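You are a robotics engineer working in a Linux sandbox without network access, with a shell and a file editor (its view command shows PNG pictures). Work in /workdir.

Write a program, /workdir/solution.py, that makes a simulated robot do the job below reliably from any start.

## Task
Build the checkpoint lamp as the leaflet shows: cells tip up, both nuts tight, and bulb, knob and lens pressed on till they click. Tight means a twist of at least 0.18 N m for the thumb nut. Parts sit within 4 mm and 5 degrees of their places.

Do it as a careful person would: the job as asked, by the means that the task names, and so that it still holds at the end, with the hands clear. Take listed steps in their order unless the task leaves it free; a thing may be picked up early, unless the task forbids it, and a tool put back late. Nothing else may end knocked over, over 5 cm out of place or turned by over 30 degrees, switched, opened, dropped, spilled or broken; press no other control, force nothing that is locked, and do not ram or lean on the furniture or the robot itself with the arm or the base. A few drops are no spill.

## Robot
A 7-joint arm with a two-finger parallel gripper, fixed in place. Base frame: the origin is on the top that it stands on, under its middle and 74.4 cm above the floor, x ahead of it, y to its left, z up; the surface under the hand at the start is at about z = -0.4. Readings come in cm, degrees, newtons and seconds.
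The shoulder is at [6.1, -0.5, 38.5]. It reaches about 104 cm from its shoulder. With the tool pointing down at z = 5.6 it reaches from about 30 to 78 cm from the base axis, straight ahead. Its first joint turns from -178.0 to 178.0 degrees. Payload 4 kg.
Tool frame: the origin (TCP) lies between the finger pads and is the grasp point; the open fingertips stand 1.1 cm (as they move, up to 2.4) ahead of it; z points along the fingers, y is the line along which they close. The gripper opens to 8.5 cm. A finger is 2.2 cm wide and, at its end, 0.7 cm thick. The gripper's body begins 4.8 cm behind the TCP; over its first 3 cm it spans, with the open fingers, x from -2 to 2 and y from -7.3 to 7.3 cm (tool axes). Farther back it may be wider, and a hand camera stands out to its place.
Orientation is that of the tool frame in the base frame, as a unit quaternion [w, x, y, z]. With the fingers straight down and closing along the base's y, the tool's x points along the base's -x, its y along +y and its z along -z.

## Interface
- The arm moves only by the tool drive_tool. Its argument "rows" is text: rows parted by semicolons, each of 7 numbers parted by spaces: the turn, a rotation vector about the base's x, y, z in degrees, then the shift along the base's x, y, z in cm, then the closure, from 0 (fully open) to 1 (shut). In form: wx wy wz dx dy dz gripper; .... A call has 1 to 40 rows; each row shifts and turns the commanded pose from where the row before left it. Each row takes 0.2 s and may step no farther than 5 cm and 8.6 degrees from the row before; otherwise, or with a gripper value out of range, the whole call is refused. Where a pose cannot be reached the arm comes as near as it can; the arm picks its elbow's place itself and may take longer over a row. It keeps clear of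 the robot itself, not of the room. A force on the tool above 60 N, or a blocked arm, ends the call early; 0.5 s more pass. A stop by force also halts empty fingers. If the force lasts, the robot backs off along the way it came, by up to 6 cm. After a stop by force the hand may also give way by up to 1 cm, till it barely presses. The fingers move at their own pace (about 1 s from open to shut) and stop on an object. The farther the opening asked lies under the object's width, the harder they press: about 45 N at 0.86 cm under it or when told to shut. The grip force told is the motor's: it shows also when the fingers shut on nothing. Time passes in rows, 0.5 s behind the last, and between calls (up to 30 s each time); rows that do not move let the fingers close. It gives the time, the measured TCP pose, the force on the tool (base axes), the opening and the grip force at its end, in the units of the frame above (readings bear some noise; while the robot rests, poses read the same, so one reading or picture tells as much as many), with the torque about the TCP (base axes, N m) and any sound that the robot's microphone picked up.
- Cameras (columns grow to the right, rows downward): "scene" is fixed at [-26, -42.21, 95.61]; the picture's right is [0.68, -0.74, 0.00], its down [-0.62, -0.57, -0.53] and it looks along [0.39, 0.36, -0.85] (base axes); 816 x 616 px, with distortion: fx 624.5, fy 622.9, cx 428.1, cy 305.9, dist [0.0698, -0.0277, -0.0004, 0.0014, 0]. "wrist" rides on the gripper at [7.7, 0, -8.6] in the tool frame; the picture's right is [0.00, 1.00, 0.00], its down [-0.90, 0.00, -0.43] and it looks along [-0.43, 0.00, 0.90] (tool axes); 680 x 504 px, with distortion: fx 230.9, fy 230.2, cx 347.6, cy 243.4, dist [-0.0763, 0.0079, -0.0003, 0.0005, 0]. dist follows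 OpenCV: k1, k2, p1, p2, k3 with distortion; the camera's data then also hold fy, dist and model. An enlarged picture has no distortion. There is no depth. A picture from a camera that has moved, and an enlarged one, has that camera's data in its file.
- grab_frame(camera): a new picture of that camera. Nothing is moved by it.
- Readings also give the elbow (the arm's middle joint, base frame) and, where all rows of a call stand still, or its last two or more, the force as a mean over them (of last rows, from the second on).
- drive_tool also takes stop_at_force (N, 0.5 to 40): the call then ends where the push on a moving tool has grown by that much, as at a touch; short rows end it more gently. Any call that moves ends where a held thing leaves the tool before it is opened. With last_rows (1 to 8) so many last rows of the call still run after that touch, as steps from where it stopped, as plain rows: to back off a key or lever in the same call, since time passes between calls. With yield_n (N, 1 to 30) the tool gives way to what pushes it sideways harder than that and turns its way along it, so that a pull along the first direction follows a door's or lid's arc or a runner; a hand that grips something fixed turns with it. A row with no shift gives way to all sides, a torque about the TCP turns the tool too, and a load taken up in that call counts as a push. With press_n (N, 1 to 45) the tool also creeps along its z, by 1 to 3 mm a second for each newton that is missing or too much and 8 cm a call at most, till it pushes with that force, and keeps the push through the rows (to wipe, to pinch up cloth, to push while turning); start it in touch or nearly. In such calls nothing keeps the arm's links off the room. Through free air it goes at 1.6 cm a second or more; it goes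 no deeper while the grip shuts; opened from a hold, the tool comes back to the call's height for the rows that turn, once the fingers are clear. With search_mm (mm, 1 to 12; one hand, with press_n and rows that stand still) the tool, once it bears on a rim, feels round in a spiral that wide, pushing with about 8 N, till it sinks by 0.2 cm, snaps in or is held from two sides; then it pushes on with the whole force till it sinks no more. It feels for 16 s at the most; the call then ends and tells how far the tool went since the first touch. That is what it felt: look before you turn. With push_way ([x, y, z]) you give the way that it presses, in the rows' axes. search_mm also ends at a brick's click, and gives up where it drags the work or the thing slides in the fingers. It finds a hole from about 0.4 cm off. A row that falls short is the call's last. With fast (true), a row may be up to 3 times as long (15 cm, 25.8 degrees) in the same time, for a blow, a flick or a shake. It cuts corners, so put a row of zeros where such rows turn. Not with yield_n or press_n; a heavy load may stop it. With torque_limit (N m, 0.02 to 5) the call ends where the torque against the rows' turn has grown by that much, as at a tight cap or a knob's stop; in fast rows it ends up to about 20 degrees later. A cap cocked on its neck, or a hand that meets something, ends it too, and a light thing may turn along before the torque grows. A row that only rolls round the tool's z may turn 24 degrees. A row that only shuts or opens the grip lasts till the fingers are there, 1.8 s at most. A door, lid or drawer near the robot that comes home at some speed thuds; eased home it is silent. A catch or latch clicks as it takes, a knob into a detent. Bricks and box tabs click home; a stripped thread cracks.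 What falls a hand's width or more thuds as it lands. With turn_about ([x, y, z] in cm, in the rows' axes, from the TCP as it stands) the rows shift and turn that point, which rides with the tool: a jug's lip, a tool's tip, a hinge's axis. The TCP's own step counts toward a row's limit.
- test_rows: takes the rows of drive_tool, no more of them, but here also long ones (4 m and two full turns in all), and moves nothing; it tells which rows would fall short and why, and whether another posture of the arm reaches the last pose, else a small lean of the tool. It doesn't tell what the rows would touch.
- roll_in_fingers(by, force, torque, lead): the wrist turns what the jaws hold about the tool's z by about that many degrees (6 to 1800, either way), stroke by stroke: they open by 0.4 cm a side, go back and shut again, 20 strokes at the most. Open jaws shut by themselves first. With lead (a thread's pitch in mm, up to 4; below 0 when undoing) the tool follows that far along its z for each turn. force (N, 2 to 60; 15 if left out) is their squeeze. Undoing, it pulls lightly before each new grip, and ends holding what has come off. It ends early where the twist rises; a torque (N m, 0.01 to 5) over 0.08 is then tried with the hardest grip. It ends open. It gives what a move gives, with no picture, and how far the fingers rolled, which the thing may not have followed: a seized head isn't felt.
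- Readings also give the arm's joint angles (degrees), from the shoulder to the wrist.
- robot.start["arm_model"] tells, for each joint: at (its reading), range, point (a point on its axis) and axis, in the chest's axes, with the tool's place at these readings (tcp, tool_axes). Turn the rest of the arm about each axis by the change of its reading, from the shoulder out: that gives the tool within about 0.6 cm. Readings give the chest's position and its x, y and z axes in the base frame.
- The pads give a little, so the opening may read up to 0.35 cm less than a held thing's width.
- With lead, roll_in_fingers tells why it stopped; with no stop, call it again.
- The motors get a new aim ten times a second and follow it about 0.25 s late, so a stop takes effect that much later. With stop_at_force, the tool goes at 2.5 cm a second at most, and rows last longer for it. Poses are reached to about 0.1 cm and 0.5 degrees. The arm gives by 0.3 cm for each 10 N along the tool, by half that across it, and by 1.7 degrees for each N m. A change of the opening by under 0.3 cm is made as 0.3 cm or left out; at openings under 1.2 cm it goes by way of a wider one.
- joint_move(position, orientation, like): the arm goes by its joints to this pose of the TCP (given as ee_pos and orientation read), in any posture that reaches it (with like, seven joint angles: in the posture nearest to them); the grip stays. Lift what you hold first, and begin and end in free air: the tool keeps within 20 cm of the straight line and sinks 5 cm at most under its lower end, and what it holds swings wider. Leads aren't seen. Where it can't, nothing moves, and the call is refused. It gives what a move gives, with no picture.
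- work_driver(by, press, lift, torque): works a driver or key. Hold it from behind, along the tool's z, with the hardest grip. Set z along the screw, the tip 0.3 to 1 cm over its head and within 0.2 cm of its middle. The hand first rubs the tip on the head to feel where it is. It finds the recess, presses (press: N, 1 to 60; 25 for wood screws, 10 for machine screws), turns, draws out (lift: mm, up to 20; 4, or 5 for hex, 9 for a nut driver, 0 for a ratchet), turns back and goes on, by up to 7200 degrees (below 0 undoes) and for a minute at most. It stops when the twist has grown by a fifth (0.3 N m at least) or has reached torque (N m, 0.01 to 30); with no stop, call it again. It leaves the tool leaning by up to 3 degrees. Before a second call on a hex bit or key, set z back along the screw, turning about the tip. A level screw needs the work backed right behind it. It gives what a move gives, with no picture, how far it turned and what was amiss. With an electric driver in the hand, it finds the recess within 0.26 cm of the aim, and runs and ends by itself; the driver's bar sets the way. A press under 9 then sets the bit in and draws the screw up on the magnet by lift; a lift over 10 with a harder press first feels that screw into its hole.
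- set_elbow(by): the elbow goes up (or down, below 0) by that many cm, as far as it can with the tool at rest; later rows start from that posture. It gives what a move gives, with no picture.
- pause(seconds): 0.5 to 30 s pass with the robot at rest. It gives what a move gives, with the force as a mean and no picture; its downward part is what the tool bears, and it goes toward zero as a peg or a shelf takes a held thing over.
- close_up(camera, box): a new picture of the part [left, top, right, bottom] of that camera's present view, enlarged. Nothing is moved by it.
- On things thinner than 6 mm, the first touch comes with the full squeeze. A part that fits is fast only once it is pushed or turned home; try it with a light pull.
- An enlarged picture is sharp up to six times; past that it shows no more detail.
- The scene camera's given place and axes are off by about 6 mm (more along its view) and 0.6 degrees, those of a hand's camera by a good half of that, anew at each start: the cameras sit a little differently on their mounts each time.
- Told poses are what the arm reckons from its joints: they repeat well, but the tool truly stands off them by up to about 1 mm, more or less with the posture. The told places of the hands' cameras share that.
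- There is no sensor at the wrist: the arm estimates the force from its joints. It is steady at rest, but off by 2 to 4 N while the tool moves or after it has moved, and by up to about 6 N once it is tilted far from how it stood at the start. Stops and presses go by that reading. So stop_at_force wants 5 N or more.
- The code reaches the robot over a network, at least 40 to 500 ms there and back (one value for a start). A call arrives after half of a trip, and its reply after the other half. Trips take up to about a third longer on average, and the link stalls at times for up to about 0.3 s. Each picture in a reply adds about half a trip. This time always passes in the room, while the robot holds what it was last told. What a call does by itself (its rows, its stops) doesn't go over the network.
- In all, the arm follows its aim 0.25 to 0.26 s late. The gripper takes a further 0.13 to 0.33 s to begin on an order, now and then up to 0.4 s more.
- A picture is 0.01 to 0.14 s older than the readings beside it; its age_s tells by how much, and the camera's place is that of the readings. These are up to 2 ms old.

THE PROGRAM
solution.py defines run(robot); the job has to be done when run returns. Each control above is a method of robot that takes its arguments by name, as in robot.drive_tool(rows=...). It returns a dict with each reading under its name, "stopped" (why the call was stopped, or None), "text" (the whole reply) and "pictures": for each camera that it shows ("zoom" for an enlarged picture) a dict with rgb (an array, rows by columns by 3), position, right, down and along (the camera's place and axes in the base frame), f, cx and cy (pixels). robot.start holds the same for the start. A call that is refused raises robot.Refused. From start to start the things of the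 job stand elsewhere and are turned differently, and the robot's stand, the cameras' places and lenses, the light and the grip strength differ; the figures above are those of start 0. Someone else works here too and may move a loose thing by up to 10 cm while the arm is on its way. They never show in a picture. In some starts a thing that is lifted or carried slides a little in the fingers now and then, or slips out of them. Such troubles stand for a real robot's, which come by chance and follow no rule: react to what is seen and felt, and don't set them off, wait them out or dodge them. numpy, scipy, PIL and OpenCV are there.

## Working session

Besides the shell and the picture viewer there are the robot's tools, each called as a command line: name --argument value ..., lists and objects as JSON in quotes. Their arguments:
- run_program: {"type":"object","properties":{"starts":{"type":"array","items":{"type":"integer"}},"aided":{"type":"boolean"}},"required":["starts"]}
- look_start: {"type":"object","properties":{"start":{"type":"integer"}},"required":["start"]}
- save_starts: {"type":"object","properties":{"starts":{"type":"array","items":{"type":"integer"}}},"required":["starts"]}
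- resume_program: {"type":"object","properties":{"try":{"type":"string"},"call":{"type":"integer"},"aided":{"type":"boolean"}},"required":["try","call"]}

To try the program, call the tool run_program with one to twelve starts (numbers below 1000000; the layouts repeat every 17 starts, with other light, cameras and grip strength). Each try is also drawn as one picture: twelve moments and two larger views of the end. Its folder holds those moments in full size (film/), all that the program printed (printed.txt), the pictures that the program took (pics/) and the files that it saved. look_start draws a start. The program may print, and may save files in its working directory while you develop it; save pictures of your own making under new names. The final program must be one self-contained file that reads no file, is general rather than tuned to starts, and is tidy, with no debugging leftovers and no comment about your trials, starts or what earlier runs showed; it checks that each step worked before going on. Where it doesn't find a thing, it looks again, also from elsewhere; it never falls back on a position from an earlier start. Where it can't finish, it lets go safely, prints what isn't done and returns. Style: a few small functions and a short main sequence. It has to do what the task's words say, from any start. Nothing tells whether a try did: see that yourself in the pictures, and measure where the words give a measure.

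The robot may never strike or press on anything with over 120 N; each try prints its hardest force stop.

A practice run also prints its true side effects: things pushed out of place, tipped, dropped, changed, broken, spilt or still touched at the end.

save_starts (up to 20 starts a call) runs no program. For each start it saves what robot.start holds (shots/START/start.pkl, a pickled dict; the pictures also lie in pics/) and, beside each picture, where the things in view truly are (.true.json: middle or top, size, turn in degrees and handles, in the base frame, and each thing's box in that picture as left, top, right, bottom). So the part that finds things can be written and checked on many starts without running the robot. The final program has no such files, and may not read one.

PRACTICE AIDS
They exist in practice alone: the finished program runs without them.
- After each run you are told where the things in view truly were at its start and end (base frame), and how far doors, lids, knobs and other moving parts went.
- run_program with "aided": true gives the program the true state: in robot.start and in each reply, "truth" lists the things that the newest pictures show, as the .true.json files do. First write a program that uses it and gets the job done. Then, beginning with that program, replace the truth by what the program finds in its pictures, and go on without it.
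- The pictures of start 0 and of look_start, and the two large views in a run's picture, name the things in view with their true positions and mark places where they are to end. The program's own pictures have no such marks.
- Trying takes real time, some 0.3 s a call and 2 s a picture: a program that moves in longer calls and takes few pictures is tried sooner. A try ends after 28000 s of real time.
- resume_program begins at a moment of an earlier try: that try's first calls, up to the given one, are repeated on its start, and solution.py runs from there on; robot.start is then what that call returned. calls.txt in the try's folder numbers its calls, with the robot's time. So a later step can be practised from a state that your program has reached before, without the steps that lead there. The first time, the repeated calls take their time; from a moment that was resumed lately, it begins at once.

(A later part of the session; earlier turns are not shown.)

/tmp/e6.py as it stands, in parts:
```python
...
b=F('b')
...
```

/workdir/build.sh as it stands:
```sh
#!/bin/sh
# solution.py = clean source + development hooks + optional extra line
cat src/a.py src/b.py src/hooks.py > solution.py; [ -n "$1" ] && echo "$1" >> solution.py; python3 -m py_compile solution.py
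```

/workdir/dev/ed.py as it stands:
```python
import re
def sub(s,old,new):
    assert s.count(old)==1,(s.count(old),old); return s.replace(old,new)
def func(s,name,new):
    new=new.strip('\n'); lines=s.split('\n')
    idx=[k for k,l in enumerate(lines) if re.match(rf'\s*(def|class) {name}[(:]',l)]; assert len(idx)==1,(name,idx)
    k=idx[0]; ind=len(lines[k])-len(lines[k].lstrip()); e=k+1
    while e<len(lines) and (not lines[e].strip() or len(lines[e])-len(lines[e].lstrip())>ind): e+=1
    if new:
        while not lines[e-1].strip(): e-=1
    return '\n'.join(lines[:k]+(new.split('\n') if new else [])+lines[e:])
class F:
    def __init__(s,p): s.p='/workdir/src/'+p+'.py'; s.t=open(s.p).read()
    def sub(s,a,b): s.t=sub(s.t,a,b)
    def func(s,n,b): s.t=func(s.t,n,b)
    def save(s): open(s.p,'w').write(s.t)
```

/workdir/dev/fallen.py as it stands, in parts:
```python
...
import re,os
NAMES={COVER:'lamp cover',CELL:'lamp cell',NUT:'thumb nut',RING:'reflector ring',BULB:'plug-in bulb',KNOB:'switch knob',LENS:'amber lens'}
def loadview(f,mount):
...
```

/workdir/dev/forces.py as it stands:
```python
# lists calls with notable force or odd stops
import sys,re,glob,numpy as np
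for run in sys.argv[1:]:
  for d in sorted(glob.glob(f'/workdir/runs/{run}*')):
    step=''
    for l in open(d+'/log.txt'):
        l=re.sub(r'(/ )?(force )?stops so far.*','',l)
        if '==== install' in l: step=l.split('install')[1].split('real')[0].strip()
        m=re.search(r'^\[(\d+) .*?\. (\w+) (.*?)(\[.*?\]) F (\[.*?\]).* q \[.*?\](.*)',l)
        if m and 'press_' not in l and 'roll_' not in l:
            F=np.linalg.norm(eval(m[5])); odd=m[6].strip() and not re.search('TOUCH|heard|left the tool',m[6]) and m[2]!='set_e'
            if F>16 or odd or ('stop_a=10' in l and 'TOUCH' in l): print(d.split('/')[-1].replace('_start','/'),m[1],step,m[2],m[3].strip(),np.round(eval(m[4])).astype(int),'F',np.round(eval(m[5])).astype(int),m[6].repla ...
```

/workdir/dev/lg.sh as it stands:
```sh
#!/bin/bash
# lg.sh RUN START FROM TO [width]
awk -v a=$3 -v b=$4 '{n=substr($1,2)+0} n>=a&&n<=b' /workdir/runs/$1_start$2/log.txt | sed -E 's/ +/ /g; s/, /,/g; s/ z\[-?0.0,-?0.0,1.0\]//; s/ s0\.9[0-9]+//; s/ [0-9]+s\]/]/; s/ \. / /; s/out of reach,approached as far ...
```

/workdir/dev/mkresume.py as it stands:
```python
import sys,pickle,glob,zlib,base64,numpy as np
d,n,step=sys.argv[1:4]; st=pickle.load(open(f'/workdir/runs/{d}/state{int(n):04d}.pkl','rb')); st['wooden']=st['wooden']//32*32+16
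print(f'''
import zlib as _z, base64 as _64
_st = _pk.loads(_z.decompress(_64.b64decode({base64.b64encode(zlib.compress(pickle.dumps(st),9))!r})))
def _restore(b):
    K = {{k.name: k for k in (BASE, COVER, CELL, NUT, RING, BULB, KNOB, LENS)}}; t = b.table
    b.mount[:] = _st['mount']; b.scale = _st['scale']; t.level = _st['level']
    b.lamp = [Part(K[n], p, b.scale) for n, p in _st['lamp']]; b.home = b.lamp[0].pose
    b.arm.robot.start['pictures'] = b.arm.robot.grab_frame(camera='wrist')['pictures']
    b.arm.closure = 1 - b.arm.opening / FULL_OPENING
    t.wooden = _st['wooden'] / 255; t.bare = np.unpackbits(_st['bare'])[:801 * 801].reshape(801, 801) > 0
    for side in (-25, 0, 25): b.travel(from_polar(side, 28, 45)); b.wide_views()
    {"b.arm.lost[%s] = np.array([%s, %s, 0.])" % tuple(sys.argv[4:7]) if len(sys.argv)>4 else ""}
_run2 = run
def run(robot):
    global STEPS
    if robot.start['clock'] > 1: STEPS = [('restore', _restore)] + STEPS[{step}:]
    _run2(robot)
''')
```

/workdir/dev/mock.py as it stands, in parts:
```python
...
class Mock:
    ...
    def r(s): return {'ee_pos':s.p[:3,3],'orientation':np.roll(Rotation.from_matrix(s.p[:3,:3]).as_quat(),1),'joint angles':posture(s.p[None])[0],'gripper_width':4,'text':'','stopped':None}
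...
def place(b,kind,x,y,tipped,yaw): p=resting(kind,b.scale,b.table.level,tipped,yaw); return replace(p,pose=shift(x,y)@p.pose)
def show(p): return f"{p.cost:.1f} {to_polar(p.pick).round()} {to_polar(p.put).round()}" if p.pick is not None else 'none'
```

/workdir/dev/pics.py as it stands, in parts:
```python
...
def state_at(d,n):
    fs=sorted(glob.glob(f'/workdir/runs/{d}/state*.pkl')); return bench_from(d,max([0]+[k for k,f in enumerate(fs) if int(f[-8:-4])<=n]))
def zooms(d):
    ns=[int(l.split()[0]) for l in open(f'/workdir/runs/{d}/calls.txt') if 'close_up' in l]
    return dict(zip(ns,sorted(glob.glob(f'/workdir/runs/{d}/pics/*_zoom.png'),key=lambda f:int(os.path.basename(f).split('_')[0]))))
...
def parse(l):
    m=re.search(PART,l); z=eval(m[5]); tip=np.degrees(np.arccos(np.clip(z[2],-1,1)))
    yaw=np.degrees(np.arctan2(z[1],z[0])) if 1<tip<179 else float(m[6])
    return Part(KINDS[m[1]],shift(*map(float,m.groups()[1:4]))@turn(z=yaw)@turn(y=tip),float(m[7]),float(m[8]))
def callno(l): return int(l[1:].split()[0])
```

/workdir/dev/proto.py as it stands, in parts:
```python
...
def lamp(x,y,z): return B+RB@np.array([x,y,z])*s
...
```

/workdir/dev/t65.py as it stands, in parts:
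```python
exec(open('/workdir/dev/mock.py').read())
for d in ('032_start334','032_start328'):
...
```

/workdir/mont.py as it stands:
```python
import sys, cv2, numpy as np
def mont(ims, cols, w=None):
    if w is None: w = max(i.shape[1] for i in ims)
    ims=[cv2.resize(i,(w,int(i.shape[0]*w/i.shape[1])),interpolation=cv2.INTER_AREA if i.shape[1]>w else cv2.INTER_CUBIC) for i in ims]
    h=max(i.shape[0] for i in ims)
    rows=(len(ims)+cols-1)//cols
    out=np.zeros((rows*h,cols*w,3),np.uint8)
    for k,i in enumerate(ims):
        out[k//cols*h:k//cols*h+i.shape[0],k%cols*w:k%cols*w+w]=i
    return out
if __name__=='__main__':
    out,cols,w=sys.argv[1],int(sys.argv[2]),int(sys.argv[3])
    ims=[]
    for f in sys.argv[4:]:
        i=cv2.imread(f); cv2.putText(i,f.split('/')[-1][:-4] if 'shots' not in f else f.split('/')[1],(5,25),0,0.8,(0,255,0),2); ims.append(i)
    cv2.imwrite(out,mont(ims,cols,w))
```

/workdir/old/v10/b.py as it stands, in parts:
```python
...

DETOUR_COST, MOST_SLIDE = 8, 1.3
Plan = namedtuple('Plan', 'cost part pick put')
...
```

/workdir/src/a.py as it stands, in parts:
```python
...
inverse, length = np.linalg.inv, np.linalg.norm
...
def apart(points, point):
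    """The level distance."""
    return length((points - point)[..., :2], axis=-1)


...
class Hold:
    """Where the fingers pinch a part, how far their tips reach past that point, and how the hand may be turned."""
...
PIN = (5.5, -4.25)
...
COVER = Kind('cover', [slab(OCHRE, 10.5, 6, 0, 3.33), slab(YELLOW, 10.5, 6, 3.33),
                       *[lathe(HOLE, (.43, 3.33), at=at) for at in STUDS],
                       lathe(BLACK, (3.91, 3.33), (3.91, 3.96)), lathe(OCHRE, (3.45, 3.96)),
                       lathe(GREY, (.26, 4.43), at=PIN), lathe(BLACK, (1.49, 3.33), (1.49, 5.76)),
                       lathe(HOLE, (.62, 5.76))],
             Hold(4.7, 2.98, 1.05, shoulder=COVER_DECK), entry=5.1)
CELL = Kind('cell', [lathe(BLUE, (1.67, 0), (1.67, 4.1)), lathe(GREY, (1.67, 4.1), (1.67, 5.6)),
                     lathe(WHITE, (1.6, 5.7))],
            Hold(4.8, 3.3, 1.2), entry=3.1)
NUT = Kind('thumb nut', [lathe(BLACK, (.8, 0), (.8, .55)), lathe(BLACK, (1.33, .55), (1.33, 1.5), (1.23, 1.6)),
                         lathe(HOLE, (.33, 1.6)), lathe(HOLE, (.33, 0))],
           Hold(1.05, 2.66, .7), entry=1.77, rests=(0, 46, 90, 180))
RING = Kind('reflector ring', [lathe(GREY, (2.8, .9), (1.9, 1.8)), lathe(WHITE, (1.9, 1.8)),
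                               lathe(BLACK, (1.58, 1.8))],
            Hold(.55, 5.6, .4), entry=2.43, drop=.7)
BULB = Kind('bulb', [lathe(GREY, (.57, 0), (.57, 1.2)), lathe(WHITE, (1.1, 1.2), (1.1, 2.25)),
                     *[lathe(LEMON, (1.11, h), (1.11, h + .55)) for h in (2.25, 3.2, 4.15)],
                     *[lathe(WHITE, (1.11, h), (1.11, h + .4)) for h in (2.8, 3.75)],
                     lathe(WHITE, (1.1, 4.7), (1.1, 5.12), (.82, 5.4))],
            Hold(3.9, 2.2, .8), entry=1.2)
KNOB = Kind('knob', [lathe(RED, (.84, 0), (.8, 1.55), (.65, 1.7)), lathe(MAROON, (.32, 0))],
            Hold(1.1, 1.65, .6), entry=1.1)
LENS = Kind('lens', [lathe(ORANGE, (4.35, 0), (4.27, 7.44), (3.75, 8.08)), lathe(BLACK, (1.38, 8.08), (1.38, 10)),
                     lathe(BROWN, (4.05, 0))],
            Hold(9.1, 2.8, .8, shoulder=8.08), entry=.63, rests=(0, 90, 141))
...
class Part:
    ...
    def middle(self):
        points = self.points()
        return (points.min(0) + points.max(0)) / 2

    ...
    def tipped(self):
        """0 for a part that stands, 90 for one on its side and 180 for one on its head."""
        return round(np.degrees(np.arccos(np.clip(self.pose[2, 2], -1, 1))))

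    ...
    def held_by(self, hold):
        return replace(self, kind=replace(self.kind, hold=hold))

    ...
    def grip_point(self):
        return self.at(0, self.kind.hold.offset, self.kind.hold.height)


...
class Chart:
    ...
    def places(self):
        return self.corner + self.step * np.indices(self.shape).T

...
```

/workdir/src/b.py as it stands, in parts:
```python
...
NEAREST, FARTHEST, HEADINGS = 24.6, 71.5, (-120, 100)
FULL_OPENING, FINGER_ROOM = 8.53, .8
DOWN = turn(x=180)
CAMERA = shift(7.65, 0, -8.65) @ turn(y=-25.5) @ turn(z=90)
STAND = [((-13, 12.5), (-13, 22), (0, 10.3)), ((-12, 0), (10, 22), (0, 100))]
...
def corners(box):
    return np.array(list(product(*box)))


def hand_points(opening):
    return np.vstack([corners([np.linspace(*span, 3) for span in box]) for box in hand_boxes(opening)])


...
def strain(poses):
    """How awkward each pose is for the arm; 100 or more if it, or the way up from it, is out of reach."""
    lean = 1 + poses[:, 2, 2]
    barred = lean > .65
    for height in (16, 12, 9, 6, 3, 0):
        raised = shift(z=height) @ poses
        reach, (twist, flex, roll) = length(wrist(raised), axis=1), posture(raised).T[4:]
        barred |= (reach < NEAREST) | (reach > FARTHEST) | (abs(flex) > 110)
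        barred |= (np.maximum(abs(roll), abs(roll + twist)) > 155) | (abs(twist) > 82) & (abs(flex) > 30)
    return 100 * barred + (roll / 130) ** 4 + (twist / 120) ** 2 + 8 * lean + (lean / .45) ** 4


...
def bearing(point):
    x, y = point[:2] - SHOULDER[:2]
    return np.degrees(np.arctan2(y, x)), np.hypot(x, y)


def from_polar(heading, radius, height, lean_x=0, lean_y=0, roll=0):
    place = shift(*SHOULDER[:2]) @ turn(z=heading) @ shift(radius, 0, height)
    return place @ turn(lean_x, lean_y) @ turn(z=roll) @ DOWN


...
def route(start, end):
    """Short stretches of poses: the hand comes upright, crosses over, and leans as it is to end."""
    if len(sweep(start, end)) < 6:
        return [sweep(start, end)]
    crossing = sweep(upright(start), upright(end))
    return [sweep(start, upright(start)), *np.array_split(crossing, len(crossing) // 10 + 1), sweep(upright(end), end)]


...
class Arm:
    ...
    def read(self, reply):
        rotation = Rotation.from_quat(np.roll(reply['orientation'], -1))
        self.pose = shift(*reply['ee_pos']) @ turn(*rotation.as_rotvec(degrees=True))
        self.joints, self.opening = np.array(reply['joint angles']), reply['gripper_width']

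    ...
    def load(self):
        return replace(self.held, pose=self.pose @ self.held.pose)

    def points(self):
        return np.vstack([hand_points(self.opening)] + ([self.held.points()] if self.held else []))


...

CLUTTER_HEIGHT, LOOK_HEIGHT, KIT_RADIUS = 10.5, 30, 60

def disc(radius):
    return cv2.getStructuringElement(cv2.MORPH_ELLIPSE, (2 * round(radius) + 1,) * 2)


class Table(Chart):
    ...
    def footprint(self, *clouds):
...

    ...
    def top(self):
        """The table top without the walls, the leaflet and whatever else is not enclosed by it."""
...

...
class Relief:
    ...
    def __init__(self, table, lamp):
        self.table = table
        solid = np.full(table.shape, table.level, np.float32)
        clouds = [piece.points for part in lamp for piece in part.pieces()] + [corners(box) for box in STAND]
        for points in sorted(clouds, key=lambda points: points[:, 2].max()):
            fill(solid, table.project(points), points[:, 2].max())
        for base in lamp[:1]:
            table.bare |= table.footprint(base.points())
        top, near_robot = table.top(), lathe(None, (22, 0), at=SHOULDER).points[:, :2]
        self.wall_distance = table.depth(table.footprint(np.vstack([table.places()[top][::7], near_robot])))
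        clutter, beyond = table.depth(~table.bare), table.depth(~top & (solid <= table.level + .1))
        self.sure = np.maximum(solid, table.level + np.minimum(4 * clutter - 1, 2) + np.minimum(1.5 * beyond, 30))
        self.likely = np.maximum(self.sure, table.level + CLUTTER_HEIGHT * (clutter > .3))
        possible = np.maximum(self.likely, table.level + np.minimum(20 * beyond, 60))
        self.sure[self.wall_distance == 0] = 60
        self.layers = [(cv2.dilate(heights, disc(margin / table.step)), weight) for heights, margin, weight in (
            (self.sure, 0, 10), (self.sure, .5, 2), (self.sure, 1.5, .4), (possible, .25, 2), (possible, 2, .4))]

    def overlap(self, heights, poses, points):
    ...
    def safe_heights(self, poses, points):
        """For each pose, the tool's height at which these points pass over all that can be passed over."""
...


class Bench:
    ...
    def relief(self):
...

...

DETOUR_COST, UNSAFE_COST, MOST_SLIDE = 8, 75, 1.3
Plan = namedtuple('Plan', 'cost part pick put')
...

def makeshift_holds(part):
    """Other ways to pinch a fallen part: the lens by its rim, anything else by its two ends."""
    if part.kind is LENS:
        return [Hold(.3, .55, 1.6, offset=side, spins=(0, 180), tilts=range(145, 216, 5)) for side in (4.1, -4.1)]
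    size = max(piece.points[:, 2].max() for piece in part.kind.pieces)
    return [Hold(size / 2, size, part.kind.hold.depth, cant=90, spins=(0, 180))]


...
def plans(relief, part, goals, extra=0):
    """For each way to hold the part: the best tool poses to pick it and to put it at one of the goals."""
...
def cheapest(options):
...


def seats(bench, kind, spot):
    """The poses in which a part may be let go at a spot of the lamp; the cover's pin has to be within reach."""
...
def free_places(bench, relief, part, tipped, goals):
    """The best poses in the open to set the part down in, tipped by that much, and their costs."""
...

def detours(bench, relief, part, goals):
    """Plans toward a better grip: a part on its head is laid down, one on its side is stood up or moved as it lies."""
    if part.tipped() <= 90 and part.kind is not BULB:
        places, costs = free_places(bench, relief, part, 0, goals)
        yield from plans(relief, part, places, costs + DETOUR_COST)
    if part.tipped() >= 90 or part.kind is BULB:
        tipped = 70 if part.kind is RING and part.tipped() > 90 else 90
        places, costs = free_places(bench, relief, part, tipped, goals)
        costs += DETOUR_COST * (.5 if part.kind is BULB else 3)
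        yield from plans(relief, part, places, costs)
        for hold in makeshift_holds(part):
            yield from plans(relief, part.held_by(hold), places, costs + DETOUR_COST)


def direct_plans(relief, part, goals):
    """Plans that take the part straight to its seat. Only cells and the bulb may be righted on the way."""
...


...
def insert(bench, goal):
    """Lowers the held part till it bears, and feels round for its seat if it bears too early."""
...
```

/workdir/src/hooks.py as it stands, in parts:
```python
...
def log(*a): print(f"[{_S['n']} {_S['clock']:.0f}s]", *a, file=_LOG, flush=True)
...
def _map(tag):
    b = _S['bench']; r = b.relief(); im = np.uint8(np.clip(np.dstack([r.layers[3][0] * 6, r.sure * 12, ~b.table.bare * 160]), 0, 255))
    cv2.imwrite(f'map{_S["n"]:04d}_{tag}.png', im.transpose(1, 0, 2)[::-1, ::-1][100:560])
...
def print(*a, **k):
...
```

```bash
cd /workdir; python3 dev/forces.py 034 | head -40 | cut -c1-230; dev/lg.sh 034 342 470 480 170 | grep -E "LOCATED|cheapest"
```

```text
034/343 544 bulb drive 9 stop_a=10 [34 22 10] F [ 2 -1  2]  STOP 6: TOUCH
034/343 545 bulb drive 4 stop_a=10 [34 22 10] F [ 0 -2  3]  STOP 1: TOUCH
034/344 58  drive 4 stop_a=30 [ 29 -16   5] F [-19  -7   0]  
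034/344 1515 lens drive 2 stop_a=10 [ 35 -79  15] F [-2  2  1]  STOP 2: TOUCH
034/344 1516 lens drive 2 stop_a=10 [ 35 -79  14] F [ 0  2 -1]  STOP 2: TOUCH
034/344 1517 lens drive 1 stop_a=10 [ 35 -79  14] F [-1  2  0]  STOP 1: TOUCH
034/345 743 knob drive 17 [12 -6 16] F [ 3  1 -2]  OOR: row 17 (row 17: the arm would meet the robot's body; short by 0.3 cm and 2.0 degrees)
034/345 744 knob drive 8 stop_a=10 [12 -6 13] F [ 4  0 -2]  OOR: row 4 (row 4: the arm would meet the robot's body; short by 0.7 cm and 0.0 degrees)
034/345 746 knob drive 2 [12 -6 14] F [ 3  0 -1]  OOR: row 1 (row 1: the arm would meet the robot's body; short by 0.6 cm and 0.0 degrees)
034/347 60  drive 8 stop_a=30 [32 -4  5] F [-16 -13   2]  
034/347 61  drive 7 stop_a=30 [33 -3  5] F [-20 -11   3]  
[479] LOCATED reflector ring tipped 180 score 0.26 true reflector ring tilt 180 off [0.05 0.16 0.36]
[479] cheapest -> none
[479] cheapest -> <plan 141.1 [96.0,29.0,2.0,29.0,41.0,-36.0] [58.0,35.0,2.0,32.0,-51.0,32.0]>
```

```bash
cd /workdir && python3 - <<'EOF'
import pickle,glob
last=None
for f in sorted(glob.glob('runs/034_start344/view*.pkl')):
    t=pickle.load(open(f,'rb'))[0]
    l=[x['centre'] for x in t if x['name']=='leaflet' and x['centre'][1]<10]
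    if l and l!=last: print(f[-8:-4],l); last=l
    elif l: lastn=f[-8:-4]
EOF
grep -E "install|PRINT" runs/034_start344/log.txt | cut -c1-80 | sed -n 1,40p | tr '\n' ';'
```

```text
0083 [[52.6, -23.8, 13.3]]
0556 [[52.6, -23.9, 13.3]]
0800 [[29.7, -26.7, 14.3]]
0803 [[29.6, -26.7, 13.9]]
0807 [[29.6, -26.6, 13.7]]
0835 [[29.7, -27.5, 12.4]]
[62 136s] ==== install cell real 115 cpu 8;[79 168s] PRINT cell: DROP;[86 179s] ==== install cell real 155 cpu 14;[117 250s] ==== install cell real 248 cpu 33;[133 294s] PRINT cell: DROP;[139 301s] ==== install cell real 343 cpu 53;[197 441s] ==== install cover real 554 cpu 97;[219 500s] PRINT cover: DROP;[227 514s] ==== install cover real 631 cpu 118;[267 609s] ==== install thumb nut real 752 cpu 141;[311 687s] PRINT thumb nut: DROP;[318 698s] ==== install thumb nut real 834 cpu 152;[363 866s] ==== install thumb nut real 1048 cpu 192;[436 1085s] PRINT thumb nut: DROP;[443 1095s] ==== install thumb nut real 1385 cpu 273;[576 1513s] ==== install reflector ring real 1933 cpu 391;[595 1551s] PRINT reflector ring: DROP;[605 1571s] ==== install reflector ring real 1986 cpu 397;[640 1658s] ==== install bulb real 2107 cpu 420;[691 1779s] PRINT bulb: DROP;[700 1795s] ==== install bulb real 2242 cpu 443;[746 1899s] ==== install knob real 2361 cpu 464;[764 1930s] PRINT knob: DROP;[772 1943s] ==== install knob real 2398 cpu 469;[818 2050s] PRINT knob: the lamp could not be measured;[848 2102s] ==== install knob real 2533 cpu 491;[894 2200s] PRINT knob: the lamp could not be measured;[921 2245s] ==== install knob real 2641 cpu 514;[966 2345s] PRINT knob: the lamp could not be measured;[993 2390s] ==== install knob real 2806 cpu 540;[1037 2487s] PRINT knob: the lamp could not be measured;[1064 2533s] ==== install knob real 2970 cpu 565;[1108 2630s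] PRINT knob: the lamp could not be measured;[1135 2676s] ==== install knob real 3130 cpu 592;[1179 2774s] PRINT knob: the lamp could not be measured;[1206 2820s] ==== install knob real 3289 cpu 619;[1250 2917s] PRINT knob: the lamp could not be measured;[1277 2963s] ==== install knob real 3399 cpu 645;[1321 3060s] PRINT knob: the lamp could not be measured;[1348 3105s] ==== install knob real 3561 cpu 670;
```

```bash
cd /workdir && dev/lg.sh 034 344 772 801 170 | grep -v " fit "| sed -E 's/ Tz [-0-9.]+//'; python3 mont.py m.png 3 480 $(python3 - <<'EOF'
exec(open('/workdir/dev/pics.py').read())
z=zooms('034_start344'); print(*[z[n] for n in z if 777<=n<=800][-5:])
EOF
) runs/034_start344/map0772_knob.png
```

```text
[772] sight_lamp -> 
[772] recover -> 
[772] ==== install knob real 2398 cpu 469
[772] find_loose knob -> <knob [63.67 2.69 -0.51] yaw0.0 sc0.59>
[773] joint [39.45,-3.64,27.33] F [-1.1,0.0,-0.2] w 3.59 q [-7,10,0,124,0,39,0] 
[774] joint [52.09,16.82,29.99] F [-0.5,-0.6,-0.4] w 3.59 q [20,22,-1,102,1,43,-1] 
[777] joint [55.68,6.28,29.96] F [-0.7,-0.2,-1.2] w 3.59 q [8,23,0,100,2,43,-7] 
[779] find_loose knob -> <knob [63.73 2.69 -0.51] yaw0.0 sc0.66>
[780] drive 1 [55.67,6.31,29.97] F [-0.5,-0.1,-1.1] w 8.46 q [8,23,0,100,2,43,-7] 
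[781] joint [59.98,6.35,21.91] F [-0.8,0.9,-0.6] w 8.46 q [7,38,0,90,0,46,-29] 
[782] joint [64.29,5.92,13.66] F [-0.8,-0.1,-0.6] w 8.46 q [7,53,2,74,-2,53,-52] 
[784] joint [64.69,5.84,13.6] F [-1.9,-0.1,-0.5] w 8.46 q [5,54,0,73,0,53,0] 
[785] joint [65.02,5.8,13.6] F [-0.1,-0.5,-0.9] w 8.46 q [5,54,-1,73,2,53,46] 
[786] drive 6 stop_a=10 [65.01,5.66,8.02] F [0.0,-0.7,0.4] w 8.46 q [4,59,-2,73,2,48,46] 
[787] way_up <knob [63.77 2.65 -0.73] yaw0.0 sc0.66>
[787] locate knob -> <knob [63.77 2.65 -0.73] yaw0.0 sc0.66>
[787] LOCATED knob tipped 0 score 0.66 true switch knob tilt 0 off [ 0.13 0.05 -0.01]
[787] find_loose lens -> <lens [ 45.98 -10.87 -0.51] yaw0.0 sc0.04>
[787] cheapest -> <plan 0.9 [3.0,58.0,2.0,-8.0,5.0,57.0] [-24.0,31.0,11.0,10.0,-1.0,-94.0]>
[787] cheapest -> <plan 8.3 [3.0,58.0,2.0,-8.0,5.0,57.0] [20.0,37.0,2.0,1.0,10.0,-5.0]>
[788] drive 1 [65.0,5.69,8.08] F [0.1,-0.6,0.6] w 2.46 q [4,59,-2,73,2,48,46] 
[789] joint [63.86,2.85,4.61] F [-0.7,0.1,0.6] w 2.46 q [7,65,0,68,10,54,47] 
[790] measure knob score 0.72
[791] drive 4 stop_a=6 [63.93,2.84,3.97] F [-1.3,-0.3,0.0] w 2.46 q [7,65,0,69,10,52,47] 
[792] drive 8 stop_a=6 [63.91,2.76,2.47] F [-0.9,-0.6,0.6] w 2.46 q [7,67,0,68,10,52,47] 
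[793] drive 2 stop_a=6 [63.9,2.77,2.12] F [-0.7,-0.5,0.6] w 2.46 q [7,67,0,68,10,52,47] 
[794] drive 1 [63.89,2.78,2.13] F [-1.3,-0.5,0.6] w 1.64 q [7,67,0,68,10,52,47] 
[794] pick -> 
[795] drive 6 [63.84,2.76,17.68] F [-1.0,-0.6,-1.1] w 1.64 q [6,53,-1,66,10,67,49] 
[796] joint [65.23,5.15,19.34] F [-1.0,-0.6,0.1] w 1.64 q [4,50,-1,70,1,60,55] 
[797] joint [53.12,-4.8,21.15] F [-0.3,0.0,-0.1] w 1.64 q [-6,35,0,97,0,48,-2] 
[798] joint [42.0,-9.93,22.76] F [-0.5,-0.3,-1.0] w 1.64 q [-16,23,-1,115,0,42,-53] 
[799] joint [32.05,-12.17,24.46] F [-0.4,0.2,-0.3] w 1.64 q [-22,12,4,129,-1,39,-103] 
[800] TRUE switch knob off [-0.03 -0.07 0.08] tool [ 0.08 -0.02 -0.08] tilt 10 yaw -67.0 0.985] yaw170.1 sc0.72>
[801] joint [27.61,-12.87,27.43] F [-0.1,-0.2,-1.1] w 1.64 q [-31,4,0,131,0,46,-49] 
```

View /workdir/m.png

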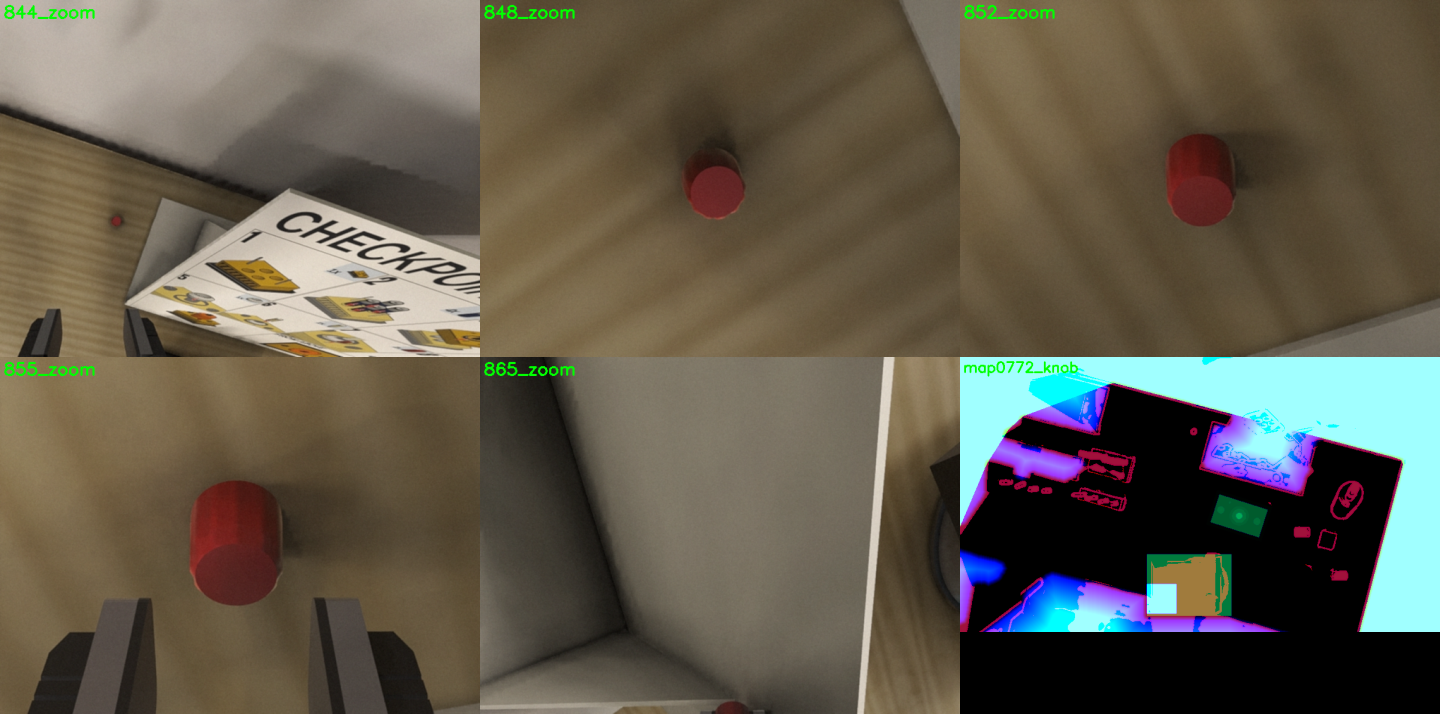

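```bash
cd /workdir && cat > dev/t66.py <<'EOF'
# safe heights of transits under three leaflet models, and true clearance over the leaflet
exec(open('/workdir/dev/mock.py').read())
NAMES={'lamp cell':CELL,'lamp cover':COVER,'thumb nut':NUT,'reflector ring':RING,'plug-in bulb':BULB,'switch knob':KNOB,'amber lens':LENS}
exec(open('/workdir/dev/pics.py').read())
seen=set()
for d in sorted(glob.glob('/workdir/runs/03[12]*'),reverse=True):
    d=d.split('/')[-1]; n=int(d.split('start')[1]); lay=n%17
    if lay in seen or len(glob.glob(f'/workdir/runs/{d}/state*'))<11: continue
    seen.add(lay); out=[]
    for l in open(f'/workdir/runs/{d}/log.txt'):
        if ' locate ' not in l or 'FAILED' in l: continue
        p=parse(l); b=state_at(d,callno(l)+90); b.table.bare|=b.table.footprint(p.points()); r=b.relief()
        if p.kind is BULB or p.tipped(): continue
        tool=from_polar(*bearing(p.middle()),p.grip_point()[2,3]+1); held=replace(p,pose=inverse(tool)@p.pose)
        pts=np.vstack([hand_points(3),held.points()]); goal=from_polar(*bearing(b.lamp[0].middle()),20)
        way=np.concatenate([[tool],*route(tool,goal)]); t=b.table
        beyond=r.sure>t.level+2.1; beyond&=~t.top(); beyond&=~t.footprint(*[corners(x) for x in STAND],b.lamp[0].points())
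        old=r.likely.copy(); res=[r.safe_heights(way,pts).max()]
        away=apart(t.places(),b.lamp[0].middle()[:2])
        for extra in (1.5*(away-away[beyond].min()),1.5*(23-r.wall_distance)):
            r.likely=np.maximum(old,beyond*np.minimum(extra,30)); res.append(r.safe_heights(way,pts).max())
        if max(res)>res[0]+2: out.append(f"{p.kind.name[-4:]} "+'/'.join(f'{x:.0f}' for x in res))
    near=np.unravel_index(np.argmin(np.where(beyond,away,999)),away.shape)
    print(lay,f'front {away[near]:.0f} wall {r.wall_distance[near]:.0f}',*out,sep='; ')
EOF
python3 dev/t66.py
```

```text
15; front 21 wall 22
12; front 11 wall 23; cell 19/30/19; over 19/31/19
11; front 14 wall 22; cell 18/25/25; over 18/29/18;  nut 15/19/15
10; front 20 wall 20
6; front 14 wall 21; cell 18/24/18; over 18/36/18
5; front 13 wall 21; over 19/30/19
4; front 15 wall 24; lens 27/32/27
3; front 13 wall 21; over 18/23/18; lens 26/33/26
2; front 21 wall 21
8; front 19 wall 21
16; front 19 wall 20; cell 18/26/18
14; front 17 wall 21; cell 18/26/18
13; front 18 wall 20
7; front 12 wall 21; cell 18/25/18; over 18/31/18
1; front 14 wall 19; over 18/34/20
0; front 14 wall 21; cell 18/23/18
9; front 17 wall 21; cell 18/24/18
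```

```bash
cd /workdir && dev/lg.sh 034 352 1140 1225 170 | grep -E "LOCATED|cheapest|pick|drive 1 \[" | sed -E 's/ Tz [-0-9.]+//; s/ q \[[^]]*\]//'; ls runs/034_start352/fit11[5-9]*lens*; python3 mont.py m.png 3 480 $(ls runs/034_start352/fit11[5-9]*lens* | head -2) $(ls runs/034_start342/map04[89]*ring.png | head -1)
```

```text
[1152] LOCATED lens tipped 141 score 0.55 true amber lens tilt 141 off [ 0.17 0.86 -0.86]
[1152] cheapest -> none
[1152] cheapest -> <plan 34.7 [-56.0,39.0,3.0,-18.0,-19.0,-44.0] [30.0,44.0,5.0,12.0,22.0,-30.0]>
[1153] drive 1 [23.39,-29.51,30.01] F [1.6,1.8,0.2] w 3.54 
[1163] drive 1 [28.08,-32.62,3.22] F [2.3,2.6,1.4] w 0.0 
[1163] pick FAILED the fingers did not close on it
[1164] drive 1 [28.08,-32.62,3.22] F [2.1,2.8,1.5] w 0.82 
[1183] LOCATED lens tipped 141 score 0.61 true amber lens tilt 141 off [ 0.21 0.82 -0.86]
[1183] cheapest -> none
[1183] cheapest -> <plan 35.3 [-60.0,42.0,3.0,-17.0,-19.0,-41.0] [30.0,44.0,5.0,12.0,22.0,-30.0]>
[1184] drive 1 [23.0,-33.02,29.96] F [1.3,1.2,0.0] w 3.47 
[1192] drive 1 [27.43,-36.47,3.18] F [2.2,1.3,1.9] w 0.0 
[1192] pick FAILED the fingers did not close on it
[1193] drive 1 [27.43,-36.47,3.18] F [2.3,1.5,1.9] w 0.82 
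[1213] LOCATED lens tipped 141 score 0.63 true amber lens tilt 141 off [-0.1 0.85 -0.86]
[1213] cheapest -> none
[1213] cheapest -> <plan 34.8 [-64.0,45.0,3.0,-12.0,-29.0,-22.0] [30.0,44.0,5.0,10.0,17.0,-30.0]>
[1214] drive 1 [22.59,-36.75,29.98] F [2.2,1.0,0.0] w 3.47 
[1223] drive 1 [25.55,-40.11,2.97] F [3.5,2.8,0.9] w 0.0 
[1223] pick FAILED the fingers did not close on it
[1224] drive 1 [25.55,-40.09,3.0] F [3.3,1.4,0.8] w 0.82 
[1225] drive 1 [25.58,-40.02,5.09] F [2.6,2.4,0.2] w 0.82 
runs/034_start352/fit1152_lens.jpg
runs/034_start352/fit1158_lens.jpg
runs/034_start352/fit1183_lens.jpg
runs/034_start352/fit1187_lens.jpg
```

View /workdir/m.png

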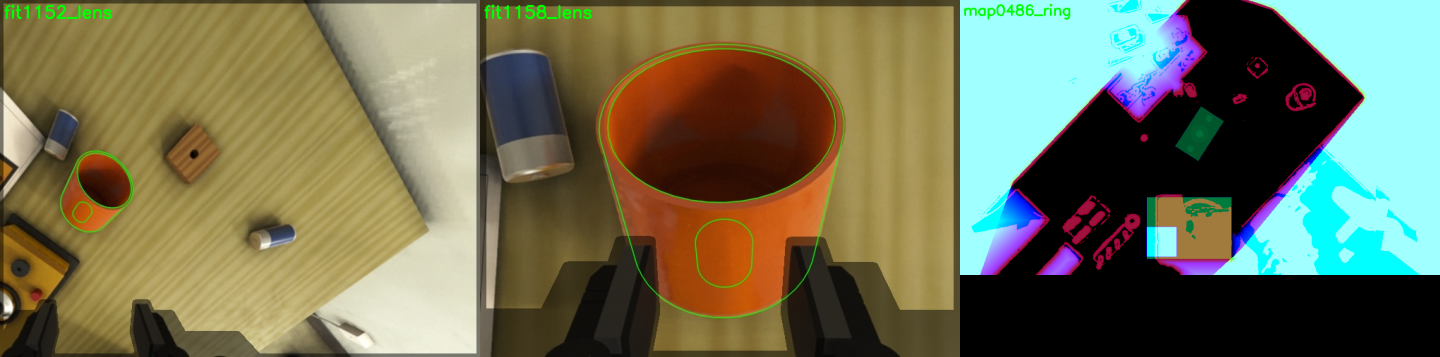

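```bash
cd /workdir && grep -H "LOCATED reflector ring tipped [19]" runs/027*/log.txt runs/034*/log.txt | cut -c1-110 | awk -F: '!s[$1]++'; cat > /tmp/e7.py <<'EOF'
import sys; sys.path.insert(0,'/workdir/dev')
from ed import *
b=F('b')
b.sub("""        self.likely = np.maximum(self.sure, table.level + CLUTTER_HEIGHT * (clutter > .3))
        possible = np.maximum(self.likely, table.level + np.minimum(20 * beyond, 60))
        self.sure[self.wall_distance == 0] = 60
        self.layers = [(cv2.dilate(heights, disc(margin / table.step)), weight) for heights, margin, weight in (
            (self.sure, 0, 10), (self.sure, .5, 2), (self.sure, 1.5, .4), (possible, .25, 2), (possible, 2, .4))]
""","""        leaflet = np.interp(self.wall_distance, (5, 25), (LEAFLET_HEIGHT, 0)) * (beyond > 0)
        self.likely = np.maximum(self.sure, table.level + np.maximum(CLUTTER_HEIGHT * (clutter > .3), leaflet))
        possible = np.maximum(self.likely, table.level + np.minimum(20 * beyond, 60))
        walls = np.where(self.wall_distance > 0, -99., 99.)
        layers = [(walls, 0, 25), (self.sure, 0, 10), (self.sure, .5, 2), (self.sure, 1.5, .4),
                  (possible, .25, 2), (possible, 2, .4)]
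        self.layers = [(cv2.dilate(heights, disc(margin / table.step)), weight) for heights, margin, weight in layers]
""")
b.sub("CLUTTER_HEIGHT, LOOK_HEIGHT, KIT_RADIUS = 10.5, 30, 60","CLUTTER_HEIGHT, LEAFLET_HEIGHT, LOOK_HEIGHT, KIT_RADIUS = 10.5, 30, 30, 60")
b.sub("DETOUR_COST, UNSAFE_COST, MOST_SLIDE = 8, 75, 1.3","DETOUR_COST, MOST_SLIDE = 8, 1.3")
b.t=b.t.replace("UNSAFE_COST","BARRED")
b.sub("FULL_OPENING, FINGER_ROOM = 8.53, .8\n","FULL_OPENING, FINGER_ROOM = 8.53, .8\nBARRED = 100  # the cost of a pose that the arm cannot take\n")
b.sub("return 100 * barred +","return BARRED * barred +")
b.sub("How awkward each pose is for the arm; 100 or more if it, or the way up from it, is out of reach.","How awkward each pose is for the arm; barred if it, or the way up from it, is out of reach.")
b.func('detours','''
def detours(bench, relief, part, goals):
    """Plans toward a better grip: the part is stood up, or laid on its side, or moved into the open as it is."""
    kind, tipped, ways = part.kind, part.tipped(), []
    if tipped <= 90 and kind is not BULB:
        ways.append((0, 1, [part]))
    if tipped >= 90 or kind is BULB:
        ways.append((70 if kind is RING and tipped > 90 else 90, .5 if kind is BULB else 3, fallen_holds(part)))
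    if tipped == 180:
        ways.append((180, 6, [part]))
    for put_tipped, trouble, holds in ways:
        places, costs = free_places(bench, relief, part, put_tipped, goals)
        for held in holds:
            yield from plans(relief, held, places, costs + trouble * DETOUR_COST)
''')
b.func('makeshift_holds','''
def fallen_holds(part):
    """A fallen part with each way to pinch it: the lens by its rim, anything else as usual or by its two ends."""
    if part.kind is LENS:
        rim = Hold(.3, .55, 1.6, spins=(0, 180), tilts=tuple(range(145, 216, 5)))
        return [part.held_by(replace(rim, offset=side)) for side in (4.1, -4.1)]
    size = max(piece.points[:, 2].max() for piece in part.kind.pieces)
    return [part, part.held_by(Hold(size / 2, size, part.kind.hold.depth, cant=90, spins=(0, 180)))]
''')
b.save()
EOF
python3 /tmp/e7.py; sed -i 's/r.layers\[3\]\[0\]/r.layers[4][0]/' src/hooks.py; cat > dev/t67.py <<'EOF'
exec(open('/workdir/dev/pics.py').read())
for d,n,kind,x,y,tipped,yaw,spot in (('031_start330',402,NUT,64.2,20.2,180,0,(8,0,3.3)),('034_start342',486,RING,2.7,28.3,180,0,(0,0,3.3)),('034_start342',486,RING,30,25,180,0,(0,0,3.3)),('034_start347',700,RING,30,25,180,0,(0,0,3.3)),('034_start347',700,NUT,30,25,180,0,(0,0,3.3)),('034_start352',1170,LENS,29,-36,141,70,(0,0,3.3)),('034_start344',772,KNOB,63.8,2.7,0,0,(*PIN,3.3)),('034_start345',760,KNOB,11.6,-4.5,90,5,(*PIN,3.3))):
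    b=state_at(d,n); p=place(b,kind,x,y,tipped,yaw); b.table.bare|=b.table.footprint(p.points()); r=b.relief(); goals=seats(b,kind,spot)
    A,B=cheapest(direct_plans(r,p,goals)),cheapest(detours(b,r,p,goals)); print(d[-3:],kind.name,show(A),'|',show(B))
    pl=min(A,B,key=lambda q:q.cost); way=np.concatenate([[pl.pick],*route(pl.pick,pl.put)]); print('    safe',r.safe_heights(way,hand_points(3)).max().round(),'strain',strain(np.array([pl.pick,pl.put])))
EOF
python3 dev/t67.py
```

```text
runs/034_start342/log.txt:[479 1136s]   LOCATED reflector ring tipped 180 score 0.26 true reflector ring tilt 
330 thumb nut none | 75.7 [ 20.  61.   2. -54.  -9. -80.] [ 44.  49.   2.   8.  34. -14.]
    safe 34.0 strain [5.72 1.48]
342 reflector ring none | 54.3 [97. 29.  2. -3. 15. 13.] [52. 32.  2.  2. 15. -7.]
    safe 15.0 strain [0.28 0.27]
342 reflector ring none | 40.3 [ 47.  35.   2. -40.  30.  53.] [ 50.  40.   2.  39. -46.  40.]
    safe 15.0 strain [3.3  5.84]
347 reflector ring none | 39.8 [ 46.  35.   2.  22.  45. -26.] [ 45.  45.   2. -30. -52. -30.]
    safe 15.0 strain [3.26 5.71]
347 thumb nut none | 48.2 [ 46.  35.   2.   3.   4. -36.] [ 44.  37.   2.   1.   5. -14.]
    safe 5.0 strain [0.05 0.03]
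352 lens none | 54.9 [-56.  47.   9.   3.   2. -54.] [ 25.  38.   5. -55.  -4.  95.]
    safe 19.0 strain [0.04 4.43]
344 knob 1.0 [ 3. 58.  2. -9.  4. 67.] [-24.  31.  11.  10.  -1. -94.] | 8.3 [ 3. 58.  2. -9.  4. 67.] [20. 37.  2.  1. 10. -5.]
    safe 26.0 strain [0.16 0.26]
345 knob none | 59.4 [-32.   8.   2. -36.  48.  37.] [-38.  36.   2.  24. -18.  53.]
    safe 15.0 strain [5.53 1.31]
```

```bash
cd /workdir && sed -i 's/ways.append((180, 6, \[part\]))/ways.append((180, 9, [part]))/' src/b.py && python3 dev/t67.py | grep -v safe && grep -E "install (knob|lens|refl)" runs/034_start342/log.txt runs/034_start352/log.txt | cut -c1-70 | head -20; ./build.sh && python3 dev/mkresume.py 034_start344 772 11 KNOB 51 8 >> solution.py && echo "STEPS = STEPS[:12]" >> solution.py
```

```text
330 thumb nut none | 75.7 [ 20.  61.   2. -54.  -9. -80.] [ 44.  49.   2.   8.  34. -14.]
342 reflector ring none | 78.3 [97. 29.  2. -3. 15. 13.] [52. 32.  2.  2. 15. -7.]
342 reflector ring none | 40.3 [ 47.  35.   2. -40.  30.  53.] [ 50.  40.   2.  39. -46.  40.]
347 reflector ring none | 39.8 [ 46.  35.   2.  22.  45. -26.] [ 45.  45.   2. -30. -52. -30.]
347 thumb nut none | 56.0 [46. 36.  2.  5. 45. -6.] [58. 47.  2. 45.  2. 92.]
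352 lens none | 54.9 [-56.  47.   9.   3.   2. -54.] [ 25.  38.   5. -55.  -4.  95.]
344 knob 1.0 [ 3. 58.  2. -9.  4. 67.] [-24.  31.  11.  10.  -1. -94.] | 8.3 [ 3. 58.  2. -9.  4. 67.] [20. 37.  2.  1. 10. -5.]
345 knob none | 59.4 [-32.   8.   2. -36.  48.  37.] [-38.  36.   2.  24. -18.  53.]
runs/034_start342/log.txt:[448 1072s] ==== install reflector ring real
runs/034_start342/log.txt:[472 1111s] ==== install reflector ring real
runs/034_start342/log.txt:[486 1148s] ==== install reflector ring real
runs/034_start342/log.txt:[500 1184s] ==== install reflector ring real
runs/034_start342/log.txt:[514 1219s] ==== install reflector ring real
runs/034_start342/log.txt:[528 1254s] ==== install reflector ring real
runs/034_start342/log.txt:[542 1290s] ==== install reflector ring real
runs/034_start342/log.txt:[556 1324s] ==== install reflector ring real
runs/034_start342/log.txt:[570 1357s] ==== install reflector ring real
runs/034_start342/log.txt:[584 1392s] ==== install reflector ring real
runs/034_start342/log.txt:[688 1607s] ==== install knob real 2295 cpu 
runs/034_start342/log.txt:[708 1640s] ==== install knob real 2326 cpu 
runs/034_start342/log.txt:[731 1672s] ==== install knob real 2358 cpu 
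runs/034_start342/log.txt:[769 1744s] ==== install lens real 2430 cpu 
runs/034_start342/log.txt:[791 1771s] ==== install lens real 2450 cpu 
runs/034_start342/log.txt:[828 1856s] ==== install lens real 2527 cpu 
runs/034_start352/log.txt:[745 1886s] ==== install reflector ring real
runs/034_start352/log.txt:[769 1929s] ==== install reflector ring real
runs/034_start352/log.txt:[955 2313s] ==== install knob real 2870 cpu 
runs/034_start352/log.txt:[985 2356s] ==== install knob real 2909 cpu 
```

```bash
cd /workdir && grep -n -E "^ ?(77[0-5]) " runs/034_start344/calls.txt; grep -c REFUSED runs/034_start344/log.txt; sed -n '/\[772 /p' runs/034_start344/log.txt | head -2 | cut -c1-80
```

```text
770:770 1940.7 s joint_move
771:771 1942.7 s joint_move
772:772 1943.0 s close_up
773:773 1956.4 s joint_move
774:774 1958.7 s joint_move
775:775 1959.1 s close_up
0
[772 1943s]   fit <cover [ 28.67 -16.35   4.35] z[0.0, -0.0, 1.0] yaw72.4 s0.991
[772 1943s] sight_lamp -> 
```

resume_program --try "034_start344" --call 772 --aided true

```text
start 344: the program ran to its end; ended at 2086 s after 68 calls; force stops 0; side effects: none; picture: runs/035_start344/film.png
truly, at the start (base frame, cm): lamp base middle [28.4, -16.5, 4.3], turned -104.0 degrees; lamp cell middle [0.5, -35.8, 2.3], turned 174.0 degrees; lamp cell middle [29.8, -34.1, 2.3], turned 46.0 degrees; lamp cell middle [13.0, -47.4, 2.3], turned 160.0 degrees; lamp cell middle [21.4, -38.3, 2.3], turned -130.0 degrees; lamp cover middle [41.9, 6.1, 2.2], turned -105.0 degrees; reflector ring middle [39.1, 24.0, 0.2], turned -110.0 degrees; thumb nut middle [28.4, 21.8, 0.1], turned 87.0 degrees; thumb nut middle [25.7, 12.0, 0.1], turned -83.0 degrees; plug-in bulb middle [13.7, -40.5, 0.4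], turned -16.0 degrees; amber lens middle [32.0, -59.3, 4.3], turned 93.0 degrees; switch knob middle [51.2, 7.9, 0.1], turned 127.0 degrees; leaflet middle [52.6, -23.8, 13.3], turned -105.0 degrees; bulb block middle [18.2, -52.8, 0.4], turned -105.0 degrees
truly, at the end (base frame, cm): lamp base middle [28.9, -16.2, 4.3], turned -108.0 degrees; lamp cell middle [3.9, -57.1, 0.9], turned 0.0 degrees; lamp cell middle [21.4, -42.7, 0.9], turned 180.0 degrees; lamp cover middle [28.7, -16.4, 7.1], turned 72.0 degrees; reflector ring middle [28.7, -16.3, 8.5], turned -60.0 degrees; thumb nut middle [31.3, -8.7, 8.7], turned -174.0 degrees; thumb nut middle [26.5, -23.8, 8.7], turned -146.0 degrees; plug-in bulb middle [28.7, -16.4, 11.5], turned -99.0 degrees; amber lens middle [32.0, -59.3, 4.3], turned 93.0 degrees; switch knob middle [34.4, -12.4, 8.5], turned -66.0 degrees; leaflet middle [52.6, -23.9, 13.3], turned -105.0 degrees
68 The lamp is built.
```

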